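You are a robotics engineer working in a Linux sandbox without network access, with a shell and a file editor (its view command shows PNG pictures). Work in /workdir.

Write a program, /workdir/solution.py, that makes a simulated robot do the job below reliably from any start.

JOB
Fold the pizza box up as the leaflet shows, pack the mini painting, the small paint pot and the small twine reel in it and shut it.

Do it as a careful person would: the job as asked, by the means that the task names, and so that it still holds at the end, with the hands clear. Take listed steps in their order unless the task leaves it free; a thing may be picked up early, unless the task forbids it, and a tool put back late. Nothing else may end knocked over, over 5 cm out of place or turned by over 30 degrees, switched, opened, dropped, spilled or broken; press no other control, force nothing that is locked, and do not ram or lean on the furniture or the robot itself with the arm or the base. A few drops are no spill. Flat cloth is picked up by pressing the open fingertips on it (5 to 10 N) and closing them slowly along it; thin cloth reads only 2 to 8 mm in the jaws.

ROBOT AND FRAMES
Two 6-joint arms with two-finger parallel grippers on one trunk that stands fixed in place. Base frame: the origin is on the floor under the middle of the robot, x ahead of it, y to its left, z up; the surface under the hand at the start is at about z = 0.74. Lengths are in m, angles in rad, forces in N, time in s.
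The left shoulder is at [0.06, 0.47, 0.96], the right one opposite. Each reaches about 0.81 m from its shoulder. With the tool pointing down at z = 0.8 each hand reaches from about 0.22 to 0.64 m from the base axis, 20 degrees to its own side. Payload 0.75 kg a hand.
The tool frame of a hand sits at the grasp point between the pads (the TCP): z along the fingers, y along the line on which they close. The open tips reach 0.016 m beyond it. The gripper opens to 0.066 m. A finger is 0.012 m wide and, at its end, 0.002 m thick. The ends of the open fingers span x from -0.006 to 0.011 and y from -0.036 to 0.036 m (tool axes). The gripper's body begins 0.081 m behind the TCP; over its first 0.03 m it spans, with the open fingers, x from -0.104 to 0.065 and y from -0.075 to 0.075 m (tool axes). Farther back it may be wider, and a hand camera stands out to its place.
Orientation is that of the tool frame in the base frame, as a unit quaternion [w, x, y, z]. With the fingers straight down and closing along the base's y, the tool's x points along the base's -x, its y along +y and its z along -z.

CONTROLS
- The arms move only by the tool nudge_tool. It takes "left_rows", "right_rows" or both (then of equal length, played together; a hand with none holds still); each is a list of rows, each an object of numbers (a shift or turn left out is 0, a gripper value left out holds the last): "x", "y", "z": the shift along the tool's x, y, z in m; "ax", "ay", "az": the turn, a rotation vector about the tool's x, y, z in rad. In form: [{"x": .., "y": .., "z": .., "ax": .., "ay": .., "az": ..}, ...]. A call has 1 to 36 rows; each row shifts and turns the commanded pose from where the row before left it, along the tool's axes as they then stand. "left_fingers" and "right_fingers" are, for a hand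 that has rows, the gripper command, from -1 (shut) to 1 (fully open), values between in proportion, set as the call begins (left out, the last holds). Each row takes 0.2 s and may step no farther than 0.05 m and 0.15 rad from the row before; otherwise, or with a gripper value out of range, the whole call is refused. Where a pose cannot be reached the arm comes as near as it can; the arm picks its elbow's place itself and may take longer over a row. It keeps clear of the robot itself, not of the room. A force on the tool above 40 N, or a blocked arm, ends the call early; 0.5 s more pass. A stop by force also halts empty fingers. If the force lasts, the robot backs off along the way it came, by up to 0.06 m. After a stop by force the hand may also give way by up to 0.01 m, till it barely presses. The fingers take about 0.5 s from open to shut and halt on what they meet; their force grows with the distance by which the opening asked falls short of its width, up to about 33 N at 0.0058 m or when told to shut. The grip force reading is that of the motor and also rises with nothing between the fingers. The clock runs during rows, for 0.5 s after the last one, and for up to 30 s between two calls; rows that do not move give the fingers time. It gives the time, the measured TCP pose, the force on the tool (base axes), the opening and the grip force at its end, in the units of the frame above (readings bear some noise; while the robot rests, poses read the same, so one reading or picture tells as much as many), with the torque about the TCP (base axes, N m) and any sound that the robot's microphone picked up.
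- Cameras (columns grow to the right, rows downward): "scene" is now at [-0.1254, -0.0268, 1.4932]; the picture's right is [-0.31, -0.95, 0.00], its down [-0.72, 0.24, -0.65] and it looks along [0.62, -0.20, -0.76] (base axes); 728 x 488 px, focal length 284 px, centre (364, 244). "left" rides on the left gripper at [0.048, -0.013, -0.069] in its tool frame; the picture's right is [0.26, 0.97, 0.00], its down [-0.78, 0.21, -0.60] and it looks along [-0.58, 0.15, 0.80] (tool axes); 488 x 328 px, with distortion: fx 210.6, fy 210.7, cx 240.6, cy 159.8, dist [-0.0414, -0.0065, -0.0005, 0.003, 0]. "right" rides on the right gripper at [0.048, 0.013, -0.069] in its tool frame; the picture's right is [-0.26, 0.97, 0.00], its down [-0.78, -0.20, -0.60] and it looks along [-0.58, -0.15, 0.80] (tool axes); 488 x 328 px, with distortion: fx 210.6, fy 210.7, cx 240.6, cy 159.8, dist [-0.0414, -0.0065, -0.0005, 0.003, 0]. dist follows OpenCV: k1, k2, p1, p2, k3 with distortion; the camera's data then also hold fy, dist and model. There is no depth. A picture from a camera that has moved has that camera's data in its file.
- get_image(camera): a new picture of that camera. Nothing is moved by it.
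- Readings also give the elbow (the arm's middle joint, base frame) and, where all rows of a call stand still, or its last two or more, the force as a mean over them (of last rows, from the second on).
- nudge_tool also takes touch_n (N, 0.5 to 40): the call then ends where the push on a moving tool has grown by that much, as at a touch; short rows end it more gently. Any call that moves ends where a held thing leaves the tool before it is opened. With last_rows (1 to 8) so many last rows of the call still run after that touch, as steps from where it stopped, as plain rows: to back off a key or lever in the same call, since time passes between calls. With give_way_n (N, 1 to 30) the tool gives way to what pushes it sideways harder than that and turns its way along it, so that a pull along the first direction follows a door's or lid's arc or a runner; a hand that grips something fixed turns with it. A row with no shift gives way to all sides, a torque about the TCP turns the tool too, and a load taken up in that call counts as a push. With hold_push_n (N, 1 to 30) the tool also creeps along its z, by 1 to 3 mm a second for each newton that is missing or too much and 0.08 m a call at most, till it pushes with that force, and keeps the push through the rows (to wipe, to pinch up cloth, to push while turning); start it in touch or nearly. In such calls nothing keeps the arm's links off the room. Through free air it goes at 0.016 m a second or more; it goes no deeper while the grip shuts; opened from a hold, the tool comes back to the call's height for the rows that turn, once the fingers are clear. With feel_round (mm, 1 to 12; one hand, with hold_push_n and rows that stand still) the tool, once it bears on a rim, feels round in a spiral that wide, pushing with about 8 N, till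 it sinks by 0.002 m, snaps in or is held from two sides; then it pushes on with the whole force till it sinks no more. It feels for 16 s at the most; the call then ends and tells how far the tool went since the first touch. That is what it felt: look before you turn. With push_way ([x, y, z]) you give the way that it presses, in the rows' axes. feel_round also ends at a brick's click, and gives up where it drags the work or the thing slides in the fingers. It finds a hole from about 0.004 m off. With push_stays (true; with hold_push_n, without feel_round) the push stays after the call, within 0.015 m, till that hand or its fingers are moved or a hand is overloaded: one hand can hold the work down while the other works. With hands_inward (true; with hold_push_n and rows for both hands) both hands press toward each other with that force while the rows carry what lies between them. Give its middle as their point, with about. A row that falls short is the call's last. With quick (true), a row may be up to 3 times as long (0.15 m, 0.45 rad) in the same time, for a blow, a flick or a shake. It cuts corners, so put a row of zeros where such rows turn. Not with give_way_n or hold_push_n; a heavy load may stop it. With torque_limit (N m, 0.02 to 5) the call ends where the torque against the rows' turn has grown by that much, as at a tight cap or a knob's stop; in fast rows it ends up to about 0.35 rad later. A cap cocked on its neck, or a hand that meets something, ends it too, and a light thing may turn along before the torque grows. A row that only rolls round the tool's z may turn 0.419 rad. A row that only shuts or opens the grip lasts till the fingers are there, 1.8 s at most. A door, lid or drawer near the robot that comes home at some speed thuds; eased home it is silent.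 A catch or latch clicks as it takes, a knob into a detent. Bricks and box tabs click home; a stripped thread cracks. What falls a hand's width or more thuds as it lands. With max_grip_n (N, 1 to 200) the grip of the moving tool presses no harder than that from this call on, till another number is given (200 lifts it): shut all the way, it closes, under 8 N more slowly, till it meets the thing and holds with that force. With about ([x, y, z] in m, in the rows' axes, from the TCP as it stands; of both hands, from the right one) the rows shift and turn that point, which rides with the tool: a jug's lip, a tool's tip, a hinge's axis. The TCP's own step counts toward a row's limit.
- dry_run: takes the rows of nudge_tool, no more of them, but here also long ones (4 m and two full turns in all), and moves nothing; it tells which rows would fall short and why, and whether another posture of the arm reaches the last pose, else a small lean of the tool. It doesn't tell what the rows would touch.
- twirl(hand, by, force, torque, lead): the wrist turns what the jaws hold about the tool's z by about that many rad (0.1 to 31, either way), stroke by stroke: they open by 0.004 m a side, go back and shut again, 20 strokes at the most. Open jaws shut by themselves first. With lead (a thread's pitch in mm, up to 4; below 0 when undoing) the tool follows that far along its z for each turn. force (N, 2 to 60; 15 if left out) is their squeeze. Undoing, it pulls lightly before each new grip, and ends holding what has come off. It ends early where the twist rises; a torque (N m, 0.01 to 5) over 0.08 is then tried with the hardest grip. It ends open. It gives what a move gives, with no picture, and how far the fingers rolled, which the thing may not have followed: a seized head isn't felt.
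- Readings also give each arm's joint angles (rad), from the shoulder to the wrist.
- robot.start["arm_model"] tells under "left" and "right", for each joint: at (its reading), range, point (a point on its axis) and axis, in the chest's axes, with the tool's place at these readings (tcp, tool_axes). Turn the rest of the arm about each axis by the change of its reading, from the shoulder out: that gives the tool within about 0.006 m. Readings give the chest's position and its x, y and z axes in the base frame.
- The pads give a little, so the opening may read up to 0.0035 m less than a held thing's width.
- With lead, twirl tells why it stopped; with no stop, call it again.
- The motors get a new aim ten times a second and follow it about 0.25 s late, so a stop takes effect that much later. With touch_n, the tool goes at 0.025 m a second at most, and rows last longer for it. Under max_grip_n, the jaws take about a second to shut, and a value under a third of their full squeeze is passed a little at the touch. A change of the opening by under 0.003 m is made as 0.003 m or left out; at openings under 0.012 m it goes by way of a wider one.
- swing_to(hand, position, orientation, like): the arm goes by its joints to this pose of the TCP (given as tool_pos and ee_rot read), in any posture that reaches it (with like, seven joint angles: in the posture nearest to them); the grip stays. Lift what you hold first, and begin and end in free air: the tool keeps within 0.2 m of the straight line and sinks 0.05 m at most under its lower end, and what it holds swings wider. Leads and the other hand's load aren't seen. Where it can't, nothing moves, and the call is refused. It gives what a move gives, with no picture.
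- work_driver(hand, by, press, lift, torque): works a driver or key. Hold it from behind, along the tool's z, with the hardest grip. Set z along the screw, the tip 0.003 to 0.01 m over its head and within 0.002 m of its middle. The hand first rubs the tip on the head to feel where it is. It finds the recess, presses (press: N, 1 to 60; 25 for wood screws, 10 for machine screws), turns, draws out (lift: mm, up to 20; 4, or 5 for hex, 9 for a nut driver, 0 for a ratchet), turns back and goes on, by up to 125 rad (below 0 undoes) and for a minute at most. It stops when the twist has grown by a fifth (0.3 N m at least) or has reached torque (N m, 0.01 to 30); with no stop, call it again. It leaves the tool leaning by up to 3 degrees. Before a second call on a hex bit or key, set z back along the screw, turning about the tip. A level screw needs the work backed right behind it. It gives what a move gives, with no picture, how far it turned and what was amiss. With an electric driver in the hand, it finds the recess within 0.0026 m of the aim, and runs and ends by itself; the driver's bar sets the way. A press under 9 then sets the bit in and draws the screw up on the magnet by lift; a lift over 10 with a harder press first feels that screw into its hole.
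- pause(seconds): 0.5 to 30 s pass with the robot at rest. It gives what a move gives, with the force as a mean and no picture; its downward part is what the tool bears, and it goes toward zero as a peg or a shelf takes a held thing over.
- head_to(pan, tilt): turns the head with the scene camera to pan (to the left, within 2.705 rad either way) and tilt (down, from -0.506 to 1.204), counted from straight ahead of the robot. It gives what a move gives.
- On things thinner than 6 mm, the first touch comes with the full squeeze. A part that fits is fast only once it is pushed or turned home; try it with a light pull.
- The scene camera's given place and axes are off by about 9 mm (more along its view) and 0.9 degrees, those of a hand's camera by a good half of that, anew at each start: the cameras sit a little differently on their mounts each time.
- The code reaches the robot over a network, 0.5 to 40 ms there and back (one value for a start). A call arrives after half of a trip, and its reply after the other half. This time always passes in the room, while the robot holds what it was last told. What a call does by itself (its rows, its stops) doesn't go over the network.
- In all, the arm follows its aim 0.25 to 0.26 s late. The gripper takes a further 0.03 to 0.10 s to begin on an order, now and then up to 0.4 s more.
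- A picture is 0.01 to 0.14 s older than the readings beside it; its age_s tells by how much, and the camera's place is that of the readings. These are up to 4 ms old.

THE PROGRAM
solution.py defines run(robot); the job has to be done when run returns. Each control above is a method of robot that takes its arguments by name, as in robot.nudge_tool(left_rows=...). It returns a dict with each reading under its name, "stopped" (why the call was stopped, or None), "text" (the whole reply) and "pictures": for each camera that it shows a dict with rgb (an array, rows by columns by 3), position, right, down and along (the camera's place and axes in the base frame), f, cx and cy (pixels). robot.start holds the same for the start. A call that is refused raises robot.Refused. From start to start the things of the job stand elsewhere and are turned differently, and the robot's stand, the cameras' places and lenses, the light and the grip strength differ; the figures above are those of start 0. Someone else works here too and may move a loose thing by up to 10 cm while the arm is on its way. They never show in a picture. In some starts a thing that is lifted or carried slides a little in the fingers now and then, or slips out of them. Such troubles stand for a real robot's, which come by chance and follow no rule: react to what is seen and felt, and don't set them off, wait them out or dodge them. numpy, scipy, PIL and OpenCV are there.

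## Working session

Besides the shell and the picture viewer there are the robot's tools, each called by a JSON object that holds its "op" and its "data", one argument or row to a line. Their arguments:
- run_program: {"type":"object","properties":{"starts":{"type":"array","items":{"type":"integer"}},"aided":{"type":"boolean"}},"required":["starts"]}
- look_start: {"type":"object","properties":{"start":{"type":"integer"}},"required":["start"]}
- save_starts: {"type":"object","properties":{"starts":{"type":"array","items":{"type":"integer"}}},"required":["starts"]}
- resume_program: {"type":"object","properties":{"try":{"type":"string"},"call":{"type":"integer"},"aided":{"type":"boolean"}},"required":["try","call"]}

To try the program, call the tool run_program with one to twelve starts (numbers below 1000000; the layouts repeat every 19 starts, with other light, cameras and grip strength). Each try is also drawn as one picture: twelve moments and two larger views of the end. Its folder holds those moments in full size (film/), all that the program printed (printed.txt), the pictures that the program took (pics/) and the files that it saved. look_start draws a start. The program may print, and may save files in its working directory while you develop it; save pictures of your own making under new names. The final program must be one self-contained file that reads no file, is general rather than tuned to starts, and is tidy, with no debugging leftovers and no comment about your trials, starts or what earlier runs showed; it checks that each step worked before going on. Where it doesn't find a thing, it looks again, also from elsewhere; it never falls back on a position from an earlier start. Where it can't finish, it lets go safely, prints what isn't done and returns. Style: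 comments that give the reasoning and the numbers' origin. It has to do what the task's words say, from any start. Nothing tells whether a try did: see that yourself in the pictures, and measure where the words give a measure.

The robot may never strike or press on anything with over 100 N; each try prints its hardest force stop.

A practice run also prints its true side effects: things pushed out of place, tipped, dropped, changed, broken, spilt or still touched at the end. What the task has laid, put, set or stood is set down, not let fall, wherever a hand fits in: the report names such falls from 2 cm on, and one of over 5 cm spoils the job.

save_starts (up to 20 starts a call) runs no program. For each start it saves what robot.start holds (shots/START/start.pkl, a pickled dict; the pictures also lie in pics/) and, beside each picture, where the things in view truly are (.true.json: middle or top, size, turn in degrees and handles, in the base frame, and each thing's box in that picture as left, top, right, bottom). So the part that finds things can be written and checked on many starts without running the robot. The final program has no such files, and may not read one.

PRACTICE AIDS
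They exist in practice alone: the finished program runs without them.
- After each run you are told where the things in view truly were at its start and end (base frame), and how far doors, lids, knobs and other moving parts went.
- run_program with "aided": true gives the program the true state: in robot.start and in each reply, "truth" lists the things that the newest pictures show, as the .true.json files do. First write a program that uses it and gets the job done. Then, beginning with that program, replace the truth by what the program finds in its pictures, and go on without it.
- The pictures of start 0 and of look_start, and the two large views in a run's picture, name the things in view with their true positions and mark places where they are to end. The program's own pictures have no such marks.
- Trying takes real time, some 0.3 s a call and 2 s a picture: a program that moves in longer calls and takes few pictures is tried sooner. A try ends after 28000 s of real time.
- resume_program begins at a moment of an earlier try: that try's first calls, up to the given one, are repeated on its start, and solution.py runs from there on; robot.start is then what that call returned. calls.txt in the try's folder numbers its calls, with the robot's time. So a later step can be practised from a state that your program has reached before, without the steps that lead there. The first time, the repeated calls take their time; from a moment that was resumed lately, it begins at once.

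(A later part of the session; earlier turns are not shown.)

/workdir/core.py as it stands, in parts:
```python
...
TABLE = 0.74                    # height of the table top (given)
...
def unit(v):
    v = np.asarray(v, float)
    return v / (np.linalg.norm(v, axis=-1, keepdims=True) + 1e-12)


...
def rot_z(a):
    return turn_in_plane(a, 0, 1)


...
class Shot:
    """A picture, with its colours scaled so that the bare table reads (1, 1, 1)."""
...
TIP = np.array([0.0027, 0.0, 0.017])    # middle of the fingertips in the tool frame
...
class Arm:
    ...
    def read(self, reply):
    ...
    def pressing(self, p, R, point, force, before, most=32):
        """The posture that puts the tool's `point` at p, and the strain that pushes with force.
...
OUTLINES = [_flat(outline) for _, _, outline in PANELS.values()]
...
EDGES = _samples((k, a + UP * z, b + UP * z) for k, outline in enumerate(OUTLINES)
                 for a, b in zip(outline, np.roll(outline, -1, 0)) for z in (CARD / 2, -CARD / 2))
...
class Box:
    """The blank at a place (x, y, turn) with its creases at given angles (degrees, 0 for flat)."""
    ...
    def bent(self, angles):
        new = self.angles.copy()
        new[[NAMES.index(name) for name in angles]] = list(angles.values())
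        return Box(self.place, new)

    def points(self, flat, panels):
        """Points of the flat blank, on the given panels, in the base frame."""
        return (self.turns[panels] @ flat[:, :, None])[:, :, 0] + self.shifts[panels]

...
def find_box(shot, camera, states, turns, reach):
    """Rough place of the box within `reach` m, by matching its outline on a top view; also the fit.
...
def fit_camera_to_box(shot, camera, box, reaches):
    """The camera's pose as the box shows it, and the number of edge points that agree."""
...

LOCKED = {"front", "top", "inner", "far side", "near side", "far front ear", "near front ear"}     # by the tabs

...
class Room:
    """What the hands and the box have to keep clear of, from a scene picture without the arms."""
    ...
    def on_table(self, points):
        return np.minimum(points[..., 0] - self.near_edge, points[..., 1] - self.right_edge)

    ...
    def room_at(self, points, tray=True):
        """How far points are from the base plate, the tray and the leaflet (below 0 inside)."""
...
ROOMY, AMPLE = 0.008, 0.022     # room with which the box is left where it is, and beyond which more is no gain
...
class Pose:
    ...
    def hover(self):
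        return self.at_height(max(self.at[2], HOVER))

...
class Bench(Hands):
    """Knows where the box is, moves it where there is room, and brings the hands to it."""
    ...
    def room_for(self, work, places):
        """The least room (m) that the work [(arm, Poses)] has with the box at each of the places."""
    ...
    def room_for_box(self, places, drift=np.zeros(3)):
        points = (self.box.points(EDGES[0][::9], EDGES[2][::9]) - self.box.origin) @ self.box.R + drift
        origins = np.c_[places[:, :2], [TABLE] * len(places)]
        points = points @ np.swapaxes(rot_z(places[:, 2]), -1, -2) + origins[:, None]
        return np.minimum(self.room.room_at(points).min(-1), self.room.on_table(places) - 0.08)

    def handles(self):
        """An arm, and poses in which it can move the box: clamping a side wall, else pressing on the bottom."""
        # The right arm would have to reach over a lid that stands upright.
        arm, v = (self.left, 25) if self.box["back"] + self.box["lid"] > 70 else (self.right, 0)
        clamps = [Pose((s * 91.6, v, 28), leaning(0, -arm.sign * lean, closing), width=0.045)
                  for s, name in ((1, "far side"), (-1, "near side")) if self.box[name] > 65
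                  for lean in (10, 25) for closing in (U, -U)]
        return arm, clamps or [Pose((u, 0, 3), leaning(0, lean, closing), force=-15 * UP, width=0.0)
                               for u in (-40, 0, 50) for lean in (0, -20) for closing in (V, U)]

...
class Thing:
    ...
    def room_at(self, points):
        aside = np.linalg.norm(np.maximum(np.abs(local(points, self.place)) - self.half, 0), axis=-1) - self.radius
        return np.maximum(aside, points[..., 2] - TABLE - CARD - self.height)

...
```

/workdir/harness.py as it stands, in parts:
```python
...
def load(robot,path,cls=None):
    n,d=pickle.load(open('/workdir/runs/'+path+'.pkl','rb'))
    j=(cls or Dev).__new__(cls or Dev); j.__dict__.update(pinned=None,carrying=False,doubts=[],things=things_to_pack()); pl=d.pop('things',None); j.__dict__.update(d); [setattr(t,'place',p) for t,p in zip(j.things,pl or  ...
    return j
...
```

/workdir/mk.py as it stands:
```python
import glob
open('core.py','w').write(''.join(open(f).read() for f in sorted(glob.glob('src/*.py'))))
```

```bash
cd /workdir; grep -n "^TRAY\|^EDGES\|^def _samples" -A3 core.py | head -50; sed -n 520,640p core.py; sed -n 168,215p core.py; ls *.py; ls runs/173_start1531; grep -n "def " lib*.py dev*.py 2>/dev/null | head
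```

```text
583:def _samples(lines):
584-    """Points 5 mm apart on lines (panel, start, end): the points, 1 mm steps along, their panels."""
585-    found = [(a + unit(b - a) * s, unit(b - a) * MM, k) for k, a, b in lines
586-             for s in np.arange(0.003, np.linalg.norm(b - a) - 0.002, 0.005)]
--
590:EDGES = _samples((k, a + UP * z, b + UP * z) for k, outline in enumerate(OUTLINES)
591-                 for a, b in zip(outline, np.roll(outline, -1, 0)) for z in (CARD / 2, -CARD / 2))
592-# The front's crease is broken by the slots, and the roll's two creases blur into one.
593-CREASES = _samples((k, a + (b - a) * 0.08 + UP * CARD / 2, b + (a - b) * 0.08 + UP * CARD / 2)
--
933:TRAY = np.array([0.135, 0.055])         # half length and width
934:TRAY_TOP = TABLE + 0.025                # with the things on it
935-# The leaflet is an A3 sheet that leans back by about 30 degrees. On a top view at FIGURES_AT its two
936-# large pictures of the shut box measure 63 square cm each; they lie this far behind its foot and
937-# to the left of its middle.

# ---------------------------------------------------------------- the box

def _panels():
    """The blank's panels in mm, measured on hand-camera pictures of the flat blank.

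    The box's frame lies on the table under the middle of the bottom: v (its y) points to the
    front wall, u (its x) to the side that is far from the robot. Each entry: parent, two points
    of the crease (walking from the first to the second, the panel lies to the left), outline."""
    def whole(half):
        return half + [(-u, v) for u, v in reversed(half)]

    panels = {
        "bottom": (None, None, whole([(91.6, 96.5), (91.6, -96.5)])),
        "front": ("bottom", ((-90, 96.5), (90, 96.5)), whole([(92.7, 144.7), (92.7, 96.5)])),
        "top": ("front", ((-90, 144.7), (90, 144.7)), whole([(88.7, 151.0), (88.9, 144.7)])),
        "inner": ("top", ((-90, 151.0), (90, 151.0)),
                  whole([(34.5, 198.3), (34.5, 201.2), (67.5, 201.2), (67.5, 198.3), (86.2, 198.3),
                         (88.7, 151.0)])),
        "back": ("bottom", ((90, -96.5), (-90, -96.5)), whole([(92.0, -96.5), (92.0, -144.4)])),
        "lid": ("back", ((90, -144.4), (-90, -144.4)), whole([(87.0, -144.4), (87.0, -327.4)])),
        "flap": ("lid", ((90, -327.4), (-90, -327.4)), whole([(82.5, -327.4), (70.6, -367.6)])),
    }
    far = {
        "side": ("bottom", ((91.6, 90), (91.6, -90)),
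                 [(91.6, 93.2), (139.6, 93.2), (139.6, -93.2), (91.6, -93.2)]),
        "front ear": ("side", ((90, 93.2), (140, 93.2)),
                      [(94.8, 93.2), (94.8, 153.7), (128, 153.7), (137.8, 134.5), (137.8, 93.2)]),
        "back ear": ("side", ((140, -93.2), (90, -93.2)),
                     [(137.7, -93.2), (137.7, -128.6), (127.8, -148.2), (94.8, -148.2), (94.8, -93.2)]),
        "wing": ("lid", ((87, -150), (87, -320)),
                 [(87, -150.4), (98.4, -154.5), (111, -166.5), (120, -180), (127, -194.4), (127, -305.3),
                  (87, -321.4)]),
    }
    for name, (parent, crease, outline) in far.items():
        for end, s in (("far ", 1), ("near ", -1)):
            panels[end + name] = (end + parent if parent in far else parent,
                                  [(s * u, v) for u, v in crease][::s],
                                  [(s * u, v) for u, v in outline][::s])
    return panels


def _flat(points, z=0.0):
    """Points of the flat blank (mm) in m, z counted from the middle of the card."""
    return np.column_stack([np.array(points, float) * MM, np.full(len(points), z)])


PANELS = _panels()
NAMES = list(PANELS)
OUTLINES = [_flat(outline) for _, _, outline in PANELS.values()]
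HINGES = [(NAMES.index(parent), _flat(crease)) for parent, crease, _ in list(PANELS.values())[1:]]

# Which panel lies where on the flat blank (0 for none, else its number and 1), in 0.3 mm cells.
MAP_CELL, MAP_HALF = 0.0003, 1240
PANEL_MAP = np.max([drawn([outline], MAP_CELL, MAP_HALF) * np.uint8(k + 1)
                    for k, outline in enumerate(OUTLINES)], axis=0)


def panel_at(u, v):
    i, j = (np.clip(x / MAP_CELL + MAP_HALF + 0.5, 0, 2 * MAP_HALF).astype(int) for x in (u, v))
    return PANEL_MAP[i, j].astype(int) - 1


def _samples(lines):
    """Points 5 mm apart on lines (panel, start, end): the points, 1 mm steps along, their panels."""
    found = [(a + unit(b - a) * s, unit(b - a) * MM, k) for k, a, b in lines
             for s in np.arange(0.003, np.linalg.norm(b - a) - 0.002, 0.005)]
    return tuple(np.array(column) for column in zip(*found))


EDGES = _samples((k, a + UP * z, b + UP * z) for k, outline in enumerate(OUTLINES)
                 for a, b in zip(outline, np.roll(outline, -1, 0)) for z in (CARD / 2, -CARD / 2))
# The front's crease is broken by the slots, and the roll's two creases blur into one.
CREASES = _samples((k, a + (b - a) * 0.08 + UP * CARD / 2, b + (a - b) * 0.08 + UP * CARD / 2)
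                   for k, (_, (a, b)) in enumerate(HINGES, 1) if NAMES[k] not in ("front", "top", "inner"))


class Box:
    """The blank at a place (x, y, turn) with its creases at given angles (degrees, 0 for flat)."""

    def __init__(self, place, angles=None):
        self.place = np.array(place, float)
        self.angles = np.zeros(len(NAMES)) if angles is None else angles
        self.R, self.origin = rot_z(place[2]), np.array([place[0], place[1], TABLE])
        turns, shifts = [self.R], [self.origin + UP * CARD / 2]
        for angle, (parent, (a, b)) in zip(self.angles[1:], HINGES):
            turns.append(turns[parent] @ rot(unit(b - a) * np.radians(angle)) if angle else turns[parent])
            shifts.append(shifts[parent] + (turns[parent] - turns[-1]) @ a)
        self.turns, self.shifts = np.array(turns), np.array(shifts)

    def __getitem__(self, name):
        return self.angles[NAMES.index(name)]

    def bent(self, angles):
        new = self.angles.copy()
        new[[NAMES.index(name) for name in angles]] = list(angles.values())
        return Box(self.place, new)

    def points(self, flat, panels):
        """Points of the flat blank, on the given panels, in the base frame."""
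        return (self.turns[panels] @ flat[:, :, None])[:, :, 0] + self.shifts[panels]

    def cloud(self):
        """Points all over the card, about 2 cm apart."""
        u, v = np.mgrid[-0.14:0.141:0.02, -0.36:0.21:0.02].reshape(2, -1)
        on = panel_at(u, v) >= 0
        return self.points(np.vstack([EDGES[0][::4], np.column_stack([u, v, 0 * u])[on]]),
                           np.r_[EDGES[2][::4], panel_at(u, v)[on]])

    def cast(self, eye, rays):
        """The panel that each ray meets first (-1 for none), and after how many ray lengths."""
        start = ((eye - self.shifts)[:, None] @ self.turns).astype(np.float32)
        way = (rays @ self.turns).astype(np.float32) + np.float32(1e-9)
        nearest = np.full(way.shape[:2], np.inf, np.float32)
        for z in (-CARD / 2, 0.0, CARD / 2):
            s = (z - start[..., 2]) / way[..., 2]
            met = panel_at(start[..., 0] + s * way[..., 0], start[..., 1] + s * way[..., 1])
            hit = (met == np.arange(len(NAMES))[:, None]) & (s > 0)
            nearest = np.where(hit, np.minimum(nearest, s), nearest)
        return np.where(np.isfinite(nearest).any(0), nearest.argmin(0), -1), nearest.min(0)


def robust_fit(residuals, start, scale, steps):
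    """Gauss-Newton steps with Cauchy weights. residuals(x) gives (measurements, priors)."""
    x = np.array(start, float)
    for _ in range(steps):
        r, prior = residuals(x)
        weights = np.r_[1 / np.sqrt(1 + (r / scale) ** 2), np.ones(len(prior))]
        now = np.r_[r, prior]
        J = np.column_stack([np.concatenate(residuals(x + d)) - now for d in np.eye(len(x)) * 1e-5]) / 1e-5
        step = np.linalg.lstsq(J * weights[:, None], -now * weights, rcond=None)[0]
        x += step
        if np.abs(step).max() < 2e-5:
            break
    return x


class Shot:
    """A picture, with its colours scaled so that the bare table reads (1, 1, 1)."""

    def __init__(self, name, picture, joints=None, width=None):
        self.name, self.joints, self.width = name, joints, width
        self.given = Camera.of(picture)
        raw = np.asarray(picture["rgb"], np.float32)
        self.rgb = raw / self.table_colour(raw)
        smooth = cv2.GaussianBlur(self.rgb, (0, 0), 0.65)
        self.light = smooth.mean(-1)    # table 1, card 0.8 and less in shade, robot under 0.4
        self.tint = tint_of(smooth)     # card 0.15 to 0.25, table and robot 0, tray -0.08

    def table_colour(self, raw):
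        # Of the bright pixels that look onto the work area, the table's are the least brown
        # ones but for the bluish tray, which is darker.
        rows, cols = np.mgrid[2:raw.shape[0]:6, 2:raw.shape[1]:6].reshape(2, -1)
        spots = self.given.on_level(np.column_stack([cols, rows]), TABLE)
        seen = raw[rows, cols]
        near = (spots[:, 0] > 0.15) & (spots[:, 0] < 0.75) & (np.abs(spots[:, 1] + 0.1) < 0.6)
        seen = seen[near] if near.sum() > 100 else seen
        seen = seen[seen.mean(1) > 0.7 * np.percentile(seen.mean(1), 90)]
        brown = np.log((seen[:, 0] + 1) / (seen[:, 2] + 1))
        return np.median(seen[brown < np.percentile(brown, 10) + 0.12], 0) + 1

    def darken_before(self, camera, x):
        """Makes what shows nearer to the robot than x, at the table's height, as dark as the robot."""
        pixels = np.indices(self.light.shape)[::-1].reshape(2, -1).T
        near = (camera.on_level(pixels, TABLE)[:, 0] < x).reshape(self.light.shape)
        self.rgb[near], self.light[near], self.tint[near] = 0.15, 0.15, 0.0

    def shows(self, pixels, margin=4):
        rows, cols = self.light.shape
bl.py
bl2.py
core.py
dev.py
drop.py
ed.py
ends.py
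harness.py
lidest.py
lidest2.py
lidest3.py
mk.py
mont.py
ops.py
ov.py
ra.py
rebuild.py
rig.py
rl.py
solution.py
st.py
steps.py
strip.py
stub_click.py
stub_click10.py
stub_click2.py
stub_click3.py
stub_click4.py
stub_click5.py
stub_click6.py
stub_click7.py
stub_click8.py
stub_click9.py
stub_head.py
stub_head2.py
stub_head3.py
stub_lid.py
t1.py
t10.py
t11.py
t1158.py
t1158b.py
t1158c.py
t12.py
t13.py
t14.py
t15.py
t16.py
t17.py
t18.py
t19.py
t2.py
t20.py
t3.py
t4.py
t5.py
t6.py
t7.py
t8.py
t9.py
t_find.py
t_h.py
t_leaf.py
t_mv.py
t_reg.py
t_tr.py
tg.py
tk.py
tr.py
why.py
calls.txt
film
film.png
pics
printed.txt
solution.py
dev.py:4:def q2R(q): return Rot.from_quat([q[1],q[2],q[3],q[0]]).as_matrix()
dev.py:10:def cam_of(p):
dev.py:15:def proj(c,P):
dev.py:24:def rect(img,c,o,yaw,ur,vr,res=0.0005,z=0.743):
dev.py:33:def rz(a): c,s=np.cos(a),np.sin(a); return np.array([[c,-s,0],[s,c,0],[0,0,1.]])
dev.py:34:def ry(a): c,s=np.cos(a),np.sin(a); return np.array([[c,0,s],[0,1.,0],[-s,0,c]])
dev.py:36:def fkall(h,q):
dev.py:43:def fk(h,q): return fkall(h,q)[:2]
dev.py:44:def jac(h,q):
dev.py:47:def canon(h,j): s=SG[h]; return np.array([s*j[0],j[1],j[3],s*j[4],j[5],s*j[6]])
```

```bash
cd /workdir; cat > t_tray.py <<'E'
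import json,sys,numpy as np
from PIL import Image
from core import *
import core
def shot(d,n):
    j=json.load(open(f'{d}/pics/{n}_scene.json')); j['rgb']=np.array(Image.open(f'{d}/pics/{n}_scene.png').convert('RGB'))
    return Shot('scene',j)
d='runs/173_start1531'
s=shot(d,'048')
box,fit=find_box(s,s.given,[Box([0.4,-0.1,0])],np.arange(-60,61,2),0.35)
cam,_=fit_camera_to_box(s,s.given,box,(6,3,2))
room=Room(s,cam,box); print(box.place,fit,room.tray)
pl=[]
for n in('145','153'):
    t=shot(d,n)
    b,f=find_box(t,cam,[Box(box.place).bent({'far side':75})],np.arange(-60,61,1),0.2); print(n,b.place,f,Room(t,cam,b).tray); pl.append(b)
b=pl[0]
def rb(flat,pan,places):
    p=(b.points(flat,pan)-b.origin)@b.R
    o=np.c_[places[:,:2],[TABLE]*len(places)]
    p=p@np.swapaxes(rot_z(places[:,2]),-1,-2)+o[:,None]
    return np.round(room.room_at(p).min(-1)*1000,1)
path=np.linspace(pl[0].place,pl[1].place,9)
print('sparse',len(EDGES[0][::9]),rb(EDGES[0][::9],EDGES[2][::9],path))
print('dense',rb(EDGES[0],EDGES[2],path))
C=np.vstack(OUTLINES);K=np.concatenate([[k]*len(o) for k,o in enumerate(OUTLINES)])
print('corners',len(C),rb(C,K,path))
E
time python3 t_tray.py
```

```text
[ 0.382      -0.254       0.45378561] 1.4250411861614498 [0.43       0.108      0.06981317]
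145 [ 0.294      -0.158       0.45378561] 1.0377200335289187 [0.433      0.108      0.06981317]
153 [ 0.322      -0.182      -0.06981317] 0.9801829268292683 [0.529      0.105      0.48869219]
Traceback (most recent call last):
  File "/workdir/t_tray.py", line 24, in <module>
    print('sparse',len(EDGES[0][::9]),rb(EDGES[0][::9],EDGES[2][::9],path))
                                      ~~^^^^^^^^^^^^^^^^^^^^^^^^^^^^^^^^^^
  File "/workdir/t_tray.py", line 22, in rb
    return np.round(room.room_at(p).min(-1)*1000,1)
                    ~~~~~~~~~~~~^^^
  File "/workdir/core.py", line 1014, in room_at
    behind, aside = np.moveaxis(local(points, self.leaflet), -1, 0)
                                ~~~~~^^^^^^^^^^^^^^^^^^^^^^
  File "/workdir/core.py", line 960, in local
    return (points[..., :2] - place[:2]) @ rot_z(place[2])[:2, :2]
                              ~~~~~^^^^
TypeError: 'NoneType' object is not subscriptable

real	0m3.550s
user	0m3.520s
sys	0m0.203s
```

```bash
cd /workdir; cat ed.py; F=$(grep -l "def better_place" src/*.py); echo $F; python3 - "$F" <<'E'
import sys
f=sys.argv[1]; s=open(f).read()
def sub(a,b):
    global s
    assert s.count(a)==1,(a,s.count(a)); s=s.replace(a,b)
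sub('''    def room_for_box(self, places, drift=np.zeros(3)):
        points = (self.box.points(EDGES[0][::9], EDGES[2][::9]) - self.box.origin) @ self.box.R + drift
''','''    def room_for_box(self, places, drift=np.zeros(3), every=9):
        """The room that the card's outline has at each of the places, judged by every so many of its points."""
        points = (self.box.points(EDGES[0][::every], EDGES[2][::every]) - self.box.origin) @ self.box.R + drift
''')
sub('''    def shift(self, arm, handle, place):
''','''    def way_to(self, arm, handle, place):
        """The places on the box's way: it swerves from the tray where a corner of the card would catch on that."""
        here, ways, rooms = self.box.place, [], []
        for swerve in (0, 2, 4):        # in steps of 1 cm
            aside = np.array([0, 0.01 * swerve * np.sign(here[1] - self.room.tray[1]), 0])
            ways.append(np.vstack([np.linspace(a, b, steps + 1)[1:] for a, b, steps in (
                (here, here + aside, swerve), (here + aside, place + aside, 11), (place + aside, place, swerve))]))
            for_hand = self.room_for([(arm, [handle])], ways[-1]).min() + ROOMY
            rooms.append(min(self.room_for_box(ways[-1], every=1).min(), for_hand, ROOMY) - 0.0005 * swerve)
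        return ways[int(np.argmax(rooms))]

    def shift(self, arm, handle, place):
''')
sub('''        places = np.linspace(self.box.place, place, 12)[1:]
''','''        places = self.way_to(arm, handle, place)
''')
sub('''                force = handle.force - 0.35 * handle.force[2] * unit(np.r_[place[:2] - self.box.place[:2], 0])
                postures = [arm.pressing(p + R @ TIP, R, TIP, force, arm.goal) for p, R in map(handle.tool, places)]
''','''                steps = np.diff(places, axis=0, prepend=self.box.place[None]) * [1, 1, 0]
                forces = [handle.force - 0.35 * handle.force[2] * unit(step) for step in steps]
                postures = [arm.pressing(p + R @ TIP, R, TIP, force, arm.goal)
                            for (p, R), force in zip(map(handle.tool, places), forces)]
''')
open(f,'w').write(s)
E
python3 mk.py; diff core.py old/core_173.py; grep -n "^def unit" -A4 core.py; sed -n 436,452p core.py
cat > t_tray.py <<'E'
import json,pickle,glob,numpy as np
from PIL import Image
from core import *
def shot(d,n):
    j=json.load(open(f'{d}/pics/{n}_scene.json')); j['rgb']=np.array(Image.open(f'{d}/pics/{n}_scene.png').convert('RGB'))
    return Shot('scene',j)
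d='runs/173_start1531'
s=shot(d,'003')
box,fit=find_box(s,s.given,[Box([0.4,-0.1,0])],np.arange(-60,61,2),0.35)
room=Room(s,s.given,box); print(box.place,fit,room.tray,room.leaflet)
pl=[]
for n in('145','153'):
    t=shot(d,n)
    b,f=find_box(t,s.given,[Box(box.place).bent({'far side':75})],np.arange(-60,61,1),0.2); print(n,b.place,f); pl.append(b)
class R: start=pickle.load(open(sorted(glob.glob('shots/*/start.pkl'))[0],'rb'))
B=Bench(R()); B.room=room; B.box=pl[0]
path=np.linspace(pl[0].place,pl[1].place,9)
print('sparse',np.round(B.room_for_box(path)*1e3,1)); print('dense',np.round(B.room_for_box(path,every=1)*1e3,1))
arm,hs=B.handles()
for h in hs:
    print('hand',np.round(B.room_for([(arm,[h,h.hover()])],path).min()*1e3,1),end=' ')
    w=B.way_to(arm,h,pl[1].place); print(len(w),np.round(B.room_for_box(w,every=1)*1e3,1))
B.box=box; arm,hs=B.handles(); w=B.way_to(arm,hs[0],pl[0].place); print(len(w),np.round(B.room_for_box(w,every=1)*1e3,1))
print(np.diff(w,axis=0,prepend=B.box.place[None])[:2]*[1,1,0])
E
time python3 t_tray.py
```

```text
def sub(f,*pairs):
    s=open(f).read()
    for a,b in pairs:
        assert s.count(a)==1,(f,a,s.count(a))
        s=s.replace(a,b)
    open(f,'w').write(s)
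src/e_job.py
1326,1328c1326,1327
<     def room_for_box(self, places, drift=np.zeros(3), every=9):
<         """The room that the card's outline has at each of the places, judged by every so many of its points."""
<         points = (self.box.points(EDGES[0][::every], EDGES[2][::every]) - self.box.origin) @ self.box.R + drift
---
>     def room_for_box(self, places, drift=np.zeros(3)):
>         points = (self.box.points(EDGES[0][::9], EDGES[2][::9]) - self.box.origin) @ self.box.R + drift
1361,1371d1359
<     def way_to(self, arm, handle, place):
<         """The places on the box's way: it swerves from the tray where a corner of the card would catch on that."""
<         here, ways, rooms = self.box.place, [], []
<         for swerve in (0, 2, 4):        # in steps of 1 cm
<             aside = np.array([0, 0.01 * swerve * np.sign(here[1] - self.room.tray[1]), 0])
<             ways.append(np.vstack([np.linspace(a, b, steps + 1)[1:] for a, b, steps in (
<                 (here, here + aside, swerve), (here + aside, place + aside, 11), (place + aside, place, swerve))]))
<             for_hand = self.room_for([(arm, [handle])], ways[-1]).min() + ROOMY
<             rooms.append(min(self.room_for_box(ways[-1], every=1).min(), for_hand, ROOMY) - 0.0005 * swerve)
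<         return ways[int(np.argmax(rooms))]
< 
1376c1364
<         places = self.way_to(arm, handle, place)
---
>         places = np.linspace(self.box.place, place, 12)[1:]
1381,1384c1369,1370
<                 steps = np.diff(places, axis=0, prepend=self.box.place[None]) * [1, 1, 0]
<                 forces = [handle.force - 0.35 * handle.force[2] * unit(step) for step in steps]
<                 postures = [arm.pressing(p + R @ TIP, R, TIP, force, arm.goal)
<                             for (p, R), force in zip(map(handle.tool, places), forces)]
---
>                 force = handle.force - 0.35 * handle.force[2] * unit(np.r_[place[:2] - self.box.place[:2], 0])
>                 postures = [arm.pressing(p + R @ TIP, R, TIP, force, arm.goal) for p, R in map(handle.tool, places)]
38:def unit(v):
39-    v = np.asarray(v, float)
40-    return v / (np.linalg.norm(v, axis=-1, keepdims=True) + 1e-12)
41-
42-


def between(start, end, step=0.02, turn=0.1):
    """Poses along a straight move, at most `step` m and `turn` rad apart, without the first."""
    (p0, R0), (p1, R1) = start, end
    way = rotvec(R1 @ R0.T)
    n = int(max(1, np.ceil(np.linalg.norm(p1 - p0) / step), np.ceil(np.linalg.norm(way) / turn)))
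    return [(p0 + (p1 - p0) * i / n, rot(way * i / n) @ R0) for i in range(1, n + 1)]


class Hands:
    """Moves the true tools, by turning wished poses into rows for nudge_tool."""

    def __init__(self, robot):
        self.robot = robot
        self.arms = {name: Arm(name, robot.start) for name in HANDS}
        self.heard, self.time = "", 0.0
[ 0.382      -0.254       0.45378561] 1.686161449752883 [0.43       0.111      0.06981317] [ 0.63095866 -0.17592501 -0.03966127]
145 [ 0.29      -0.162      0.4712389] 1.0577405857740585
153 [ 0.322      -0.182      -0.06981317] 1.0593607305936072
sparse [-1.   3.   3.3  7.6 12.9 18.3 23.  23.5 22.9]
dense [-1.   2.2  0.6  5.6 11.  16.7 23.  23.5 22.9]
hand 31.2 11 [ 1.9 -0.6  1.5  5.1  9.2 13.  17.2 22.  25.2 23.3 22.9]
hand 31.7 11 [ 1.9 -0.6  1.5  5.1  9.2 13.  17.2 22.  25.2 23.3 22.9]
hand 22.8 11 [ 1.9 -0.6  1.5  5.1  9.2 13.  17.2 22.  25.2 23.3 22.9]
hand 23.0 11 [ 1.9 -0.6  1.5  5.1  9.2 13.  17.2 22.  25.2 23.3 22.9]
11 [23.8 27.  28.1 31.2 33.1 35.3 29.3 20.3 11.4  7.4 -1. ]
[[-0.00836364  0.00836364  0.        ]
 [-0.00836364  0.00836364  0.        ]]
real	0m2.444s
user	0m2.430s
sys	0m0.196s
```

```bash
cd /workdir; python3 - <<'E'
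from ed import sub
f='src/e_job.py'
s=open(f).read()
a=s.index('    def room_for_box('); b=s.index('    def handles(')
s=s[:a]+'''    def outline_at(self, places, every, drift=np.zeros(3)):
        """Every so many points of the card's outline, with the box at each of the places."""
        points = (self.box.points(EDGES[0][::every], EDGES[2][::every]) - self.box.origin) @ self.box.R + drift
        origins = np.c_[places[:, :2], [TABLE] * len(places)]
        return points @ np.swapaxes(rot_z(places[:, 2]), -1, -2) + origins[:, None]

    def room_for_box(self, places, drift=np.zeros(3)):
        return np.minimum(self.room.room_at(self.outline_at(places, 9, drift)).min(-1),
                          self.room.on_table(places) - 0.08)

'''+s[b:]
a=s.index('    def way_to('); b=s.index('    def shift(')
s=s[:a]+'''    def way_to(self, arm, handle, place):
        """The places on the box's way: it swerves from the tray where a corner of the card might catch on that."""
        here, ways, rooms = self.box.place, [], []
        # The soft joints keep to a way within about a centimetre.
        enough = min(0.012, self.room.room_at(self.outline_at(place[None], 1)).min())
        for swerve in (0, 2, 4):        # in steps of 1 cm
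            aside = np.array([0, 0.01 * swerve * np.sign(here[1] - self.room.tray[1]), 0])
            out, past, back = (np.linspace(a, b, steps + 1)[1:] for a, b, steps in (
                (here, here + aside, swerve), (here + aside, place + aside, 11), (place + aside, place, swerve)))
            ways.append(np.vstack([out, past, back]))
            for_card = self.room.room_at(self.outline_at(past, 1)).min()
            for_hand = self.room_for([(arm, [handle])], ways[-1]).min() + ROOMY
            rooms.append(min(for_card, for_hand, enough) - 0.0005 * swerve)
        return ways[int(np.argmax(rooms))]

'''+s[b:]
open(f,'w').write(s)
s=open('t_tray.py').read()
s=s.replace("print('dense',np.round(B.room_for_box(path,every=1)*1e3,1))","D=lambda w:np.round(room.room_at(B.outline_at(w,1)).min(-1)*1e3,1); print('dense',D(path))").replace("np.round(B.room_for_box(w,every=1)*1e3,1)","D(w)")
open('t_tray.py','w').write(s)
E
python3 mk.py; python3 t_tray.py; awk 'length>120' core.py | head; python3 -m pyflakes core.py 2>/dev/null
```

```text
[ 0.382      -0.254       0.45378561] 1.686161449752883 [0.43       0.111      0.06981317] [ 0.63095866 -0.17592501 -0.03966127]
145 [ 0.29      -0.162      0.4712389] 1.0577405857740585
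153 [ 0.322      -0.182      -0.06981317] 1.0593607305936072
sparse [-1.   3.   3.3  7.6 12.9 18.3 23.  23.5 22.9]
dense [12.   2.2  0.6  5.6 11.  16.7 23.2 23.5 22.9]
hand 31.2 15 [16.8 19.7 15.6 18.3 21.4 25.1 29.2 32.9 37.2 42.  42.6 41.9 41.5 31.5
 22.9]
hand 31.7 15 [16.8 19.7 15.6 18.3 21.4 25.1 29.2 32.9 37.2 42.  42.6 41.9 41.5 31.5
 22.9]
hand 22.8 15 [16.8 19.7 15.6 18.3 21.4 25.1 29.2 32.9 37.2 42.  42.6 41.9 41.5 31.5
 22.9]
hand 23.0 15 [16.8 19.7 15.6 18.3 21.4 25.1 29.2 32.9 37.2 42.  42.6 41.9 41.5 31.5
 22.9]
15 [24.3 28.1 29.6 32.5 34.8 36.7 39.9 40.9 44.  40.3 31.4 22.5 19.7 16.8
 12. ]
[[ 0.   -0.01  0.  ]
 [ 0.   -0.01  0.  ]]
```

```bash
cd /workdir; cp core.py solution.py; cp core.py old/core_174.py; python3 -c "import ast;ast.parse(open('solution.py').read())"
```

```text
(no output)
```

{"op": "run_program", "data": {
  "starts": [1531,1533,1534,1535,1536,1537,1539,1540,1541,1542,1543,1550],
  "aided": false
}}

```text
start 1531: the program ran to its end; ended at 1380 s after 977 calls; force stops 6, the hardest at 44 N; side effects: none; picture: runs/174_start1531/film.png
truly, at the start (base frame, m): pizza box middle [0.383, -0.256, 0.741], turned -153.0 degrees; mini painting middle [0.508, 0.11, 0.752], turned -86.0 degrees; pizza box inside top [0.384, -0.258, 0.743], turned -153.0 degrees; small paint pot middle [0.418, 0.103, 0.754], turned -86.0 degrees; small twine reel middle [0.34, 0.097, 0.754], turned -86.0 degrees; pizza box front wall middle [0.329, -0.148, 0.741], turned to -0.0 degrees (shut 90.0, open 0.0); pizza box right side middle [0.28, -0.308, 0.741], turned to 0.0 degrees (shut 90.0, open 0.0); pizza box wall top middle [0.317, -0.124, 0.741], turned to -0.0 degrees (shut 90.0, open 0.0); pizza box right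 front ear middle [0.225, -0.199, 0.741], turned to -0.0 degrees (shut 90.0, open 0.0); pizza box inner wall middle [0.305, -0.1, 0.741], turned to 0.0 degrees (shut 90.0, open 0.0); pizza box left side middle [0.487, -0.205, 0.741], turned to 0.0 degrees (shut 90.0, open 0.0); pizza box left front ear middle [0.432, -0.095, 0.741], turned to -0.0 degrees (shut 90.0, open 0.0); pizza box back wall middle [0.437, -0.364, 0.741], turned to -0.0 degrees (shut 90.0, open 0.0); pizza box right back ear middle [0.334, -0.416, 0.741], turned to 0.0 degrees (shut 90.0, open 0.0); kit tray middle [0.428, 0.104, 0.745], turned -86.0 degrees; pizza box left back ear middle [0.54, -0.312, 0.741], turned to 0.0 degrees (shut 90.0, open 0.0)
truly, at the end (base frame, m): pizza box middle [0.294, -0.071, 0.741], turned -168.0 degrees; mini painting middle [0.27, -0.113, 0.751], turned -170.0 degrees; pizza box inside top [0.294, -0.072, 0.743], turned -168.0 degrees; small paint pot middle [0.335, -0.091, 0.753], turned 17.0 degrees; small twine reel middle [0.295, -0.027, 0.753], turned 107.0 degrees; yellow t-shirt middle [0.565, 0.406, 0.762], its own corners (two of the hem, then the upper outer ends) [[0.615, 0.429, 0.743], [0.561, 0.4, 0.742], [0.532, 0.467, 0.741], [0.609, 0.29, 0.741]], the middle of its top edge [0.519, 0.37, 0.742], 22% lying open
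truly, parts that move: pizza box front wall turns from 90 (shut) to 0 (open) degrees: -0 at the start, -0.9 to 90.7 on the way, 89.5 at the end; pizza box right side turns from 90 (shut) to 0 (open) degrees: 0 at the start, 0 to 147.3 on the way, 89.6 at the end; pizza box wall top turns from 90 (shut) to 0 (open) degrees: -0 at the start, -0.2 to 97.5 on the way, 81.2 at the end; pizza box right front ear turns from 90 (shut) to 0 (open) degrees: -0 at the start, -28.2 to 165.6 on the way, 89.6 at the end; pizza box inner wall turns from 90 (shut) to 0 (open) degrees: 0 at the start, -0.1 to 109.2 on the way, 97.9 at the end; pizza box left side turns from 90 (shut) to 0 (open) degrees: 0 at the start, 0 to 149.1 on the way, 89.6 at the end; pizza box left front ear turns from 90 (shut) to 0 (open) degrees: -0 at the start, -30.1 to 164.8 on the way, 89.6 at the end; pizza box back wall turns from 90 (shut) to 0 (open) degrees: -0 at the start, -0.4 to 90.6 on the way, 87.5 at the end
Done after 73 s: finding the blank
Done after 210 s: the far side wall
Done after 340 s: the near side wall
Done after 400 s: the near back ear
Done after 436 s: the far back ear
Done after 476 s: the far front ear
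Done after 533 s: the near front ear
Done after 584 s: the front wall
Done after 651 s: the inner wall
Done after 810 s: the far wing
Done after 969 s: the near wing
Done after 1036 s: the flap
Done after 1148 s: the back wall
Done after 1284 s: the packing
Done after 1380 s: shutting the lid
The box is folded, packed and shut.

start 1533: the program ran to its end; ended at 1247 s after 863 calls; force stops 4, the hardest at 40 N; side effects: none; picture: runs/174_start1533/film.png
truly, at the start (base frame, m): pizza box middle [0.385, -0.135, 0.741], turned 176.0 degrees; mini painting middle [0.361, 0.185, 0.752], turned 99.0 degrees; pizza box inside top [0.385, -0.136, 0.743], turned 176.0 degrees; small paint pot middle [0.45, 0.2, 0.754], turned 99.0 degrees; small twine reel middle [0.527, 0.213, 0.754], turned 99.0 degrees; pizza box right side middle [0.27, -0.127, 0.741], turned to 0.0 degrees (shut 90.0, open 0.0); pizza box front wall middle [0.393, -0.014, 0.741], turned to -0.0 degrees (shut 90.0, open 0.0); kit tray middle [0.44, 0.199, 0.745], turned 99.0 degrees; pizza box right front ear middle [0.278, -0.005, 0.741], turned to -0.0 degrees (shut 90.0, open 0.0); pizza box wall top middle [0.395, 0.013, 0.741], turned to -0.0 degrees (shut 90.0, open 0.0); pizza box inner wall middle [0.397, 0.04, 0.741], turned to 0.0 degrees (shut 90.0, open 0.0); pizza box left side middle [0.501, -0.142, 0.741], turned to 0.0 degrees (shut 90.0, open 0.0); pizza box back wall middle [0.377, -0.255, 0.741], turned to -0.0 degrees (shut 90.0, open 0.0); pizza box right back ear middle [0.262, -0.247, 0.741], turned to 0.0 degrees (shut 90.0, open 0.0); pizza box left front ear middle [0.509, -0.02, 0.741], turned to -0.0 degrees (shut 90.0, open 0.0);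 pizza box left back ear middle [0.493, -0.262, 0.741], turned to 0.0 degrees (shut 90.0, open 0.0)
truly, at the end (base frame, m): pizza box middle [0.345, -0.13, 0.741], turned 172.0 degrees; mini painting middle [0.309, -0.158, 0.751], turned 172.0 degrees; pizza box inside top [0.344, -0.131, 0.743], turned 172.0 degrees; small paint pot middle [0.38, -0.159, 0.753], turned 47.0 degrees; small twine reel middle [0.358, -0.092, 0.753], turned 17.0 degrees; yellow t-shirt middle [0.515, 0.455, 0.762], its own corners (two of the hem, then the upper outer ends) [[0.565, 0.479, 0.743], [0.511, 0.45, 0.742], [0.482, 0.517, 0.741], [0.559, 0.34, 0.741]], the middle of its top edge [0.469, 0.42, 0.742], 22% lying open; pizza box back wall middle [0.331, -0.226, 0.766], turned to 87.6 degrees (shut 90.0, open 0.0); pizza box right back ear middle [0.268, -0.213, 0.766], turned to 89.7 degrees (shut 90.0, open 0.0); pizza box left back ear middle [0.396, -0.231, 0.766], turned to 89.8 degrees (shut 90.0, open 0.0); kit tray middle [0.44, 0.199, 0.745], turned 99.0 degrees
truly, parts that move: pizza box right side turns from 90 (shut) to 0 (open) degrees: 0 at the start, 0 to 145.6 on the way, 89.5 at the end; pizza box front wall turns from 90 (shut) to 0 (open) degrees: -0 at the start, -0.1 to 91.1 on the way, 89.5 at the end; pizza box right front ear turns from 90 (shut) to 0 (open) degrees: -0 at the start, -24.4 to 164.7 on the way, 89.6 at the end; pizza box wall top turns from 90 (shut) to 0 (open) degrees: -0 at the start, -0.2 to 96.9 on the way, 84 at the end; pizza box inner wall turns from 90 (shut) to 0 (open) degrees: 0 at the start, 0 to 109.8 on the way, 96.5 at the end; pizza box left side turns from 90 (shut) to 0 (open) degrees: 0 at the start, 0 to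 147.7 on the way, 89.5 at the end; pizza box back wall turns from 90 (shut) to 0 (open) degrees: -0 at the start, -0.4 to 90.6 on the way, 87.6 at the end; pizza box right back ear turns from 90 (shut) to 0 (open) degrees: 0 at the start, -24.3 to 172 on the way, 89.7 at the end
Done after 88 s: finding the blank
Done after 182 s: the far side wall
Done after 348 s: the near side wall
Done after 407 s: the near back ear
Done after 443 s: the far back ear
Done after 504 s: the far front ear
Done after 564 s: the near front ear
Done after 592 s: the front wall
Done after 662 s: the inner wall
Done after 780 s: the far wing
Done after 894 s: the near wing
Done after 940 s: the flap
Done after 1037 s: the back wall
Done after 1159 s: the packing
Done after 1247 s: shutting the lid
The box is folded, packed and shut.

start 1534: the program ran to its end; ended at 1322 s after 934 calls; force stops 6, the hardest at 40 N; side effects: none; picture: runs/174_start1534/film.png
truly, at the start (base frame, m): pizza box middle [0.323, -0.203, 0.741], turned -179.0 degrees; mini painting middle [0.564, 0.121, 0.752], turned -72.0 degrees; pizza box inside top [0.323, -0.205, 0.743], turned -179.0 degrees; small paint pot middle [0.478, 0.093, 0.754], turned -72.0 degrees; small twine reel middle [0.404, 0.069, 0.754], turned -72.0 degrees; pizza box left back ear middle [0.441, -0.321, 0.741], turned to 0.0 degrees (shut 90.0, open 0.0); pizza box back wall middle [0.326, -0.324, 0.741], turned to -0.0 degrees (shut 90.0, open 0.0); box leaflet middle [0.635, -0.231, 0.873], turned -93.0 degrees; pizza box left side middle [0.439, -0.201, 0.741], turned to 0.0 degrees (shut 90.0, open 0.0); pizza box left lid wing middle [0.434, -0.44, 0.741], turned to 0.0 degrees (shut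 90.0, open 0.0); pizza box inner wall middle [0.32, -0.028, 0.741], turned to 0.0 degrees (shut 90.0, open 0.0); pizza box lid middle [0.328, -0.439, 0.741], turned to 0.0 degrees (shut 90.0, open 0.0); pizza box wall top middle [0.32, -0.055, 0.741], turned to -0.0 degrees (shut 90.0, open 0.0); pizza box right back ear middle [0.21, -0.325, 0.741], turned to 0.0 degrees (shut 90.0, open 0.0); pizza box front wall middle [0.321, -0.082, 0.741], turned to -0.0 degrees (shut 90.0, open 0.0); pizza box right front ear middle [0.205, -0.083, 0.741], turned to -0.0 degrees (shut 90.0, open 0.0)
truly, at the end (base frame, m): pizza box middle [0.305, -0.092, 0.741], turned 180.0 degrees; mini painting middle [0.272, -0.128, 0.751], turned 179.0 degrees; pizza box inside top [0.305, -0.093, 0.743], turned 180.0 degrees; small paint pot middle [0.337, -0.118, 0.753], turned 3.0 degrees; small twine reel middle [0.312, -0.046, 0.753], turned -73.0 degrees; yellow t-shirt middle [0.515, 0.355, 0.762], its own corners (two of the hem, then the upper outer ends) [[0.566, 0.378, 0.743], [0.511, 0.349, 0.742], [0.483, 0.417, 0.741], [0.559, 0.24, 0.741]], the middle of its top edge [0.47, 0.32, 0.742], 22% lying open; pizza box back wall middle [0.305, -0.189, 0.766], turned to 87.5 degrees (shut 90.0, open 0.0)
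truly, parts that move: pizza box left back ear turns from 90 (shut) to 0 (open) degrees: 0 at the start, -49.7 to 172 on the way, 89.4 at the end; pizza box back wall turns from 90 (shut) to 0 (open) degrees: -0 at the start, -0.4 to 90.6 on the way, 87.5 at the end; pizza box left side turns from 90 (shut) to 0 (open) degrees: 0 at the start, 0 to 154 on the way, 90 at the end; pizza box left lid wing turns from 90 (shut) to 0 (open) degrees: 0 at the start, 0 to 162.8 on the way, 92 at the end; pizza box inner wall turns from 90 (shut) to 0 (open) degrees: 0 at the start, -0.1 to 109.3 on the way, 97.9 at the end; pizza box lid turns from 90 (shut) to 0 (open) degrees: 0 at the start, -1.1 to 94.5 on the way, 94.5 at the end; pizza box wall top turns from 90 (shut) to 0 (open) degrees: -0 at the start, -0.2 to 97.7 on the way, 81.4 at the end; pizza box right back ear turns from 90 (shut) to 0 (open) degrees: 0 at the start, -29.3 to 172 on the way, 89.5 at the end
Done after 78 s: finding the blank
Done after 199 s: the far side wall
Done after 362 s: the near side wall
Done after 405 s: the near back ear
Done after 470 s: the far back ear
Done after 508 s: the far front ear
Done after 565 s: the near front ear
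Done after 618 s: the front wall
Done after 684 s: the inner wall
Done after 802 s: the far wing
Done after 966 s: the near wing
Done after 1028 s: the flap
Done after 1114 s: the back wall
Done after 1253 s: the packing
Done after 1322 s: shutting the lid
The box is folded, packed and shut.

start 1535: the program ran to its end; ended at 1398 s after 984 calls; force stops 6, the hardest at 40 N; side effects: none; picture: runs/174_start1535/film.png
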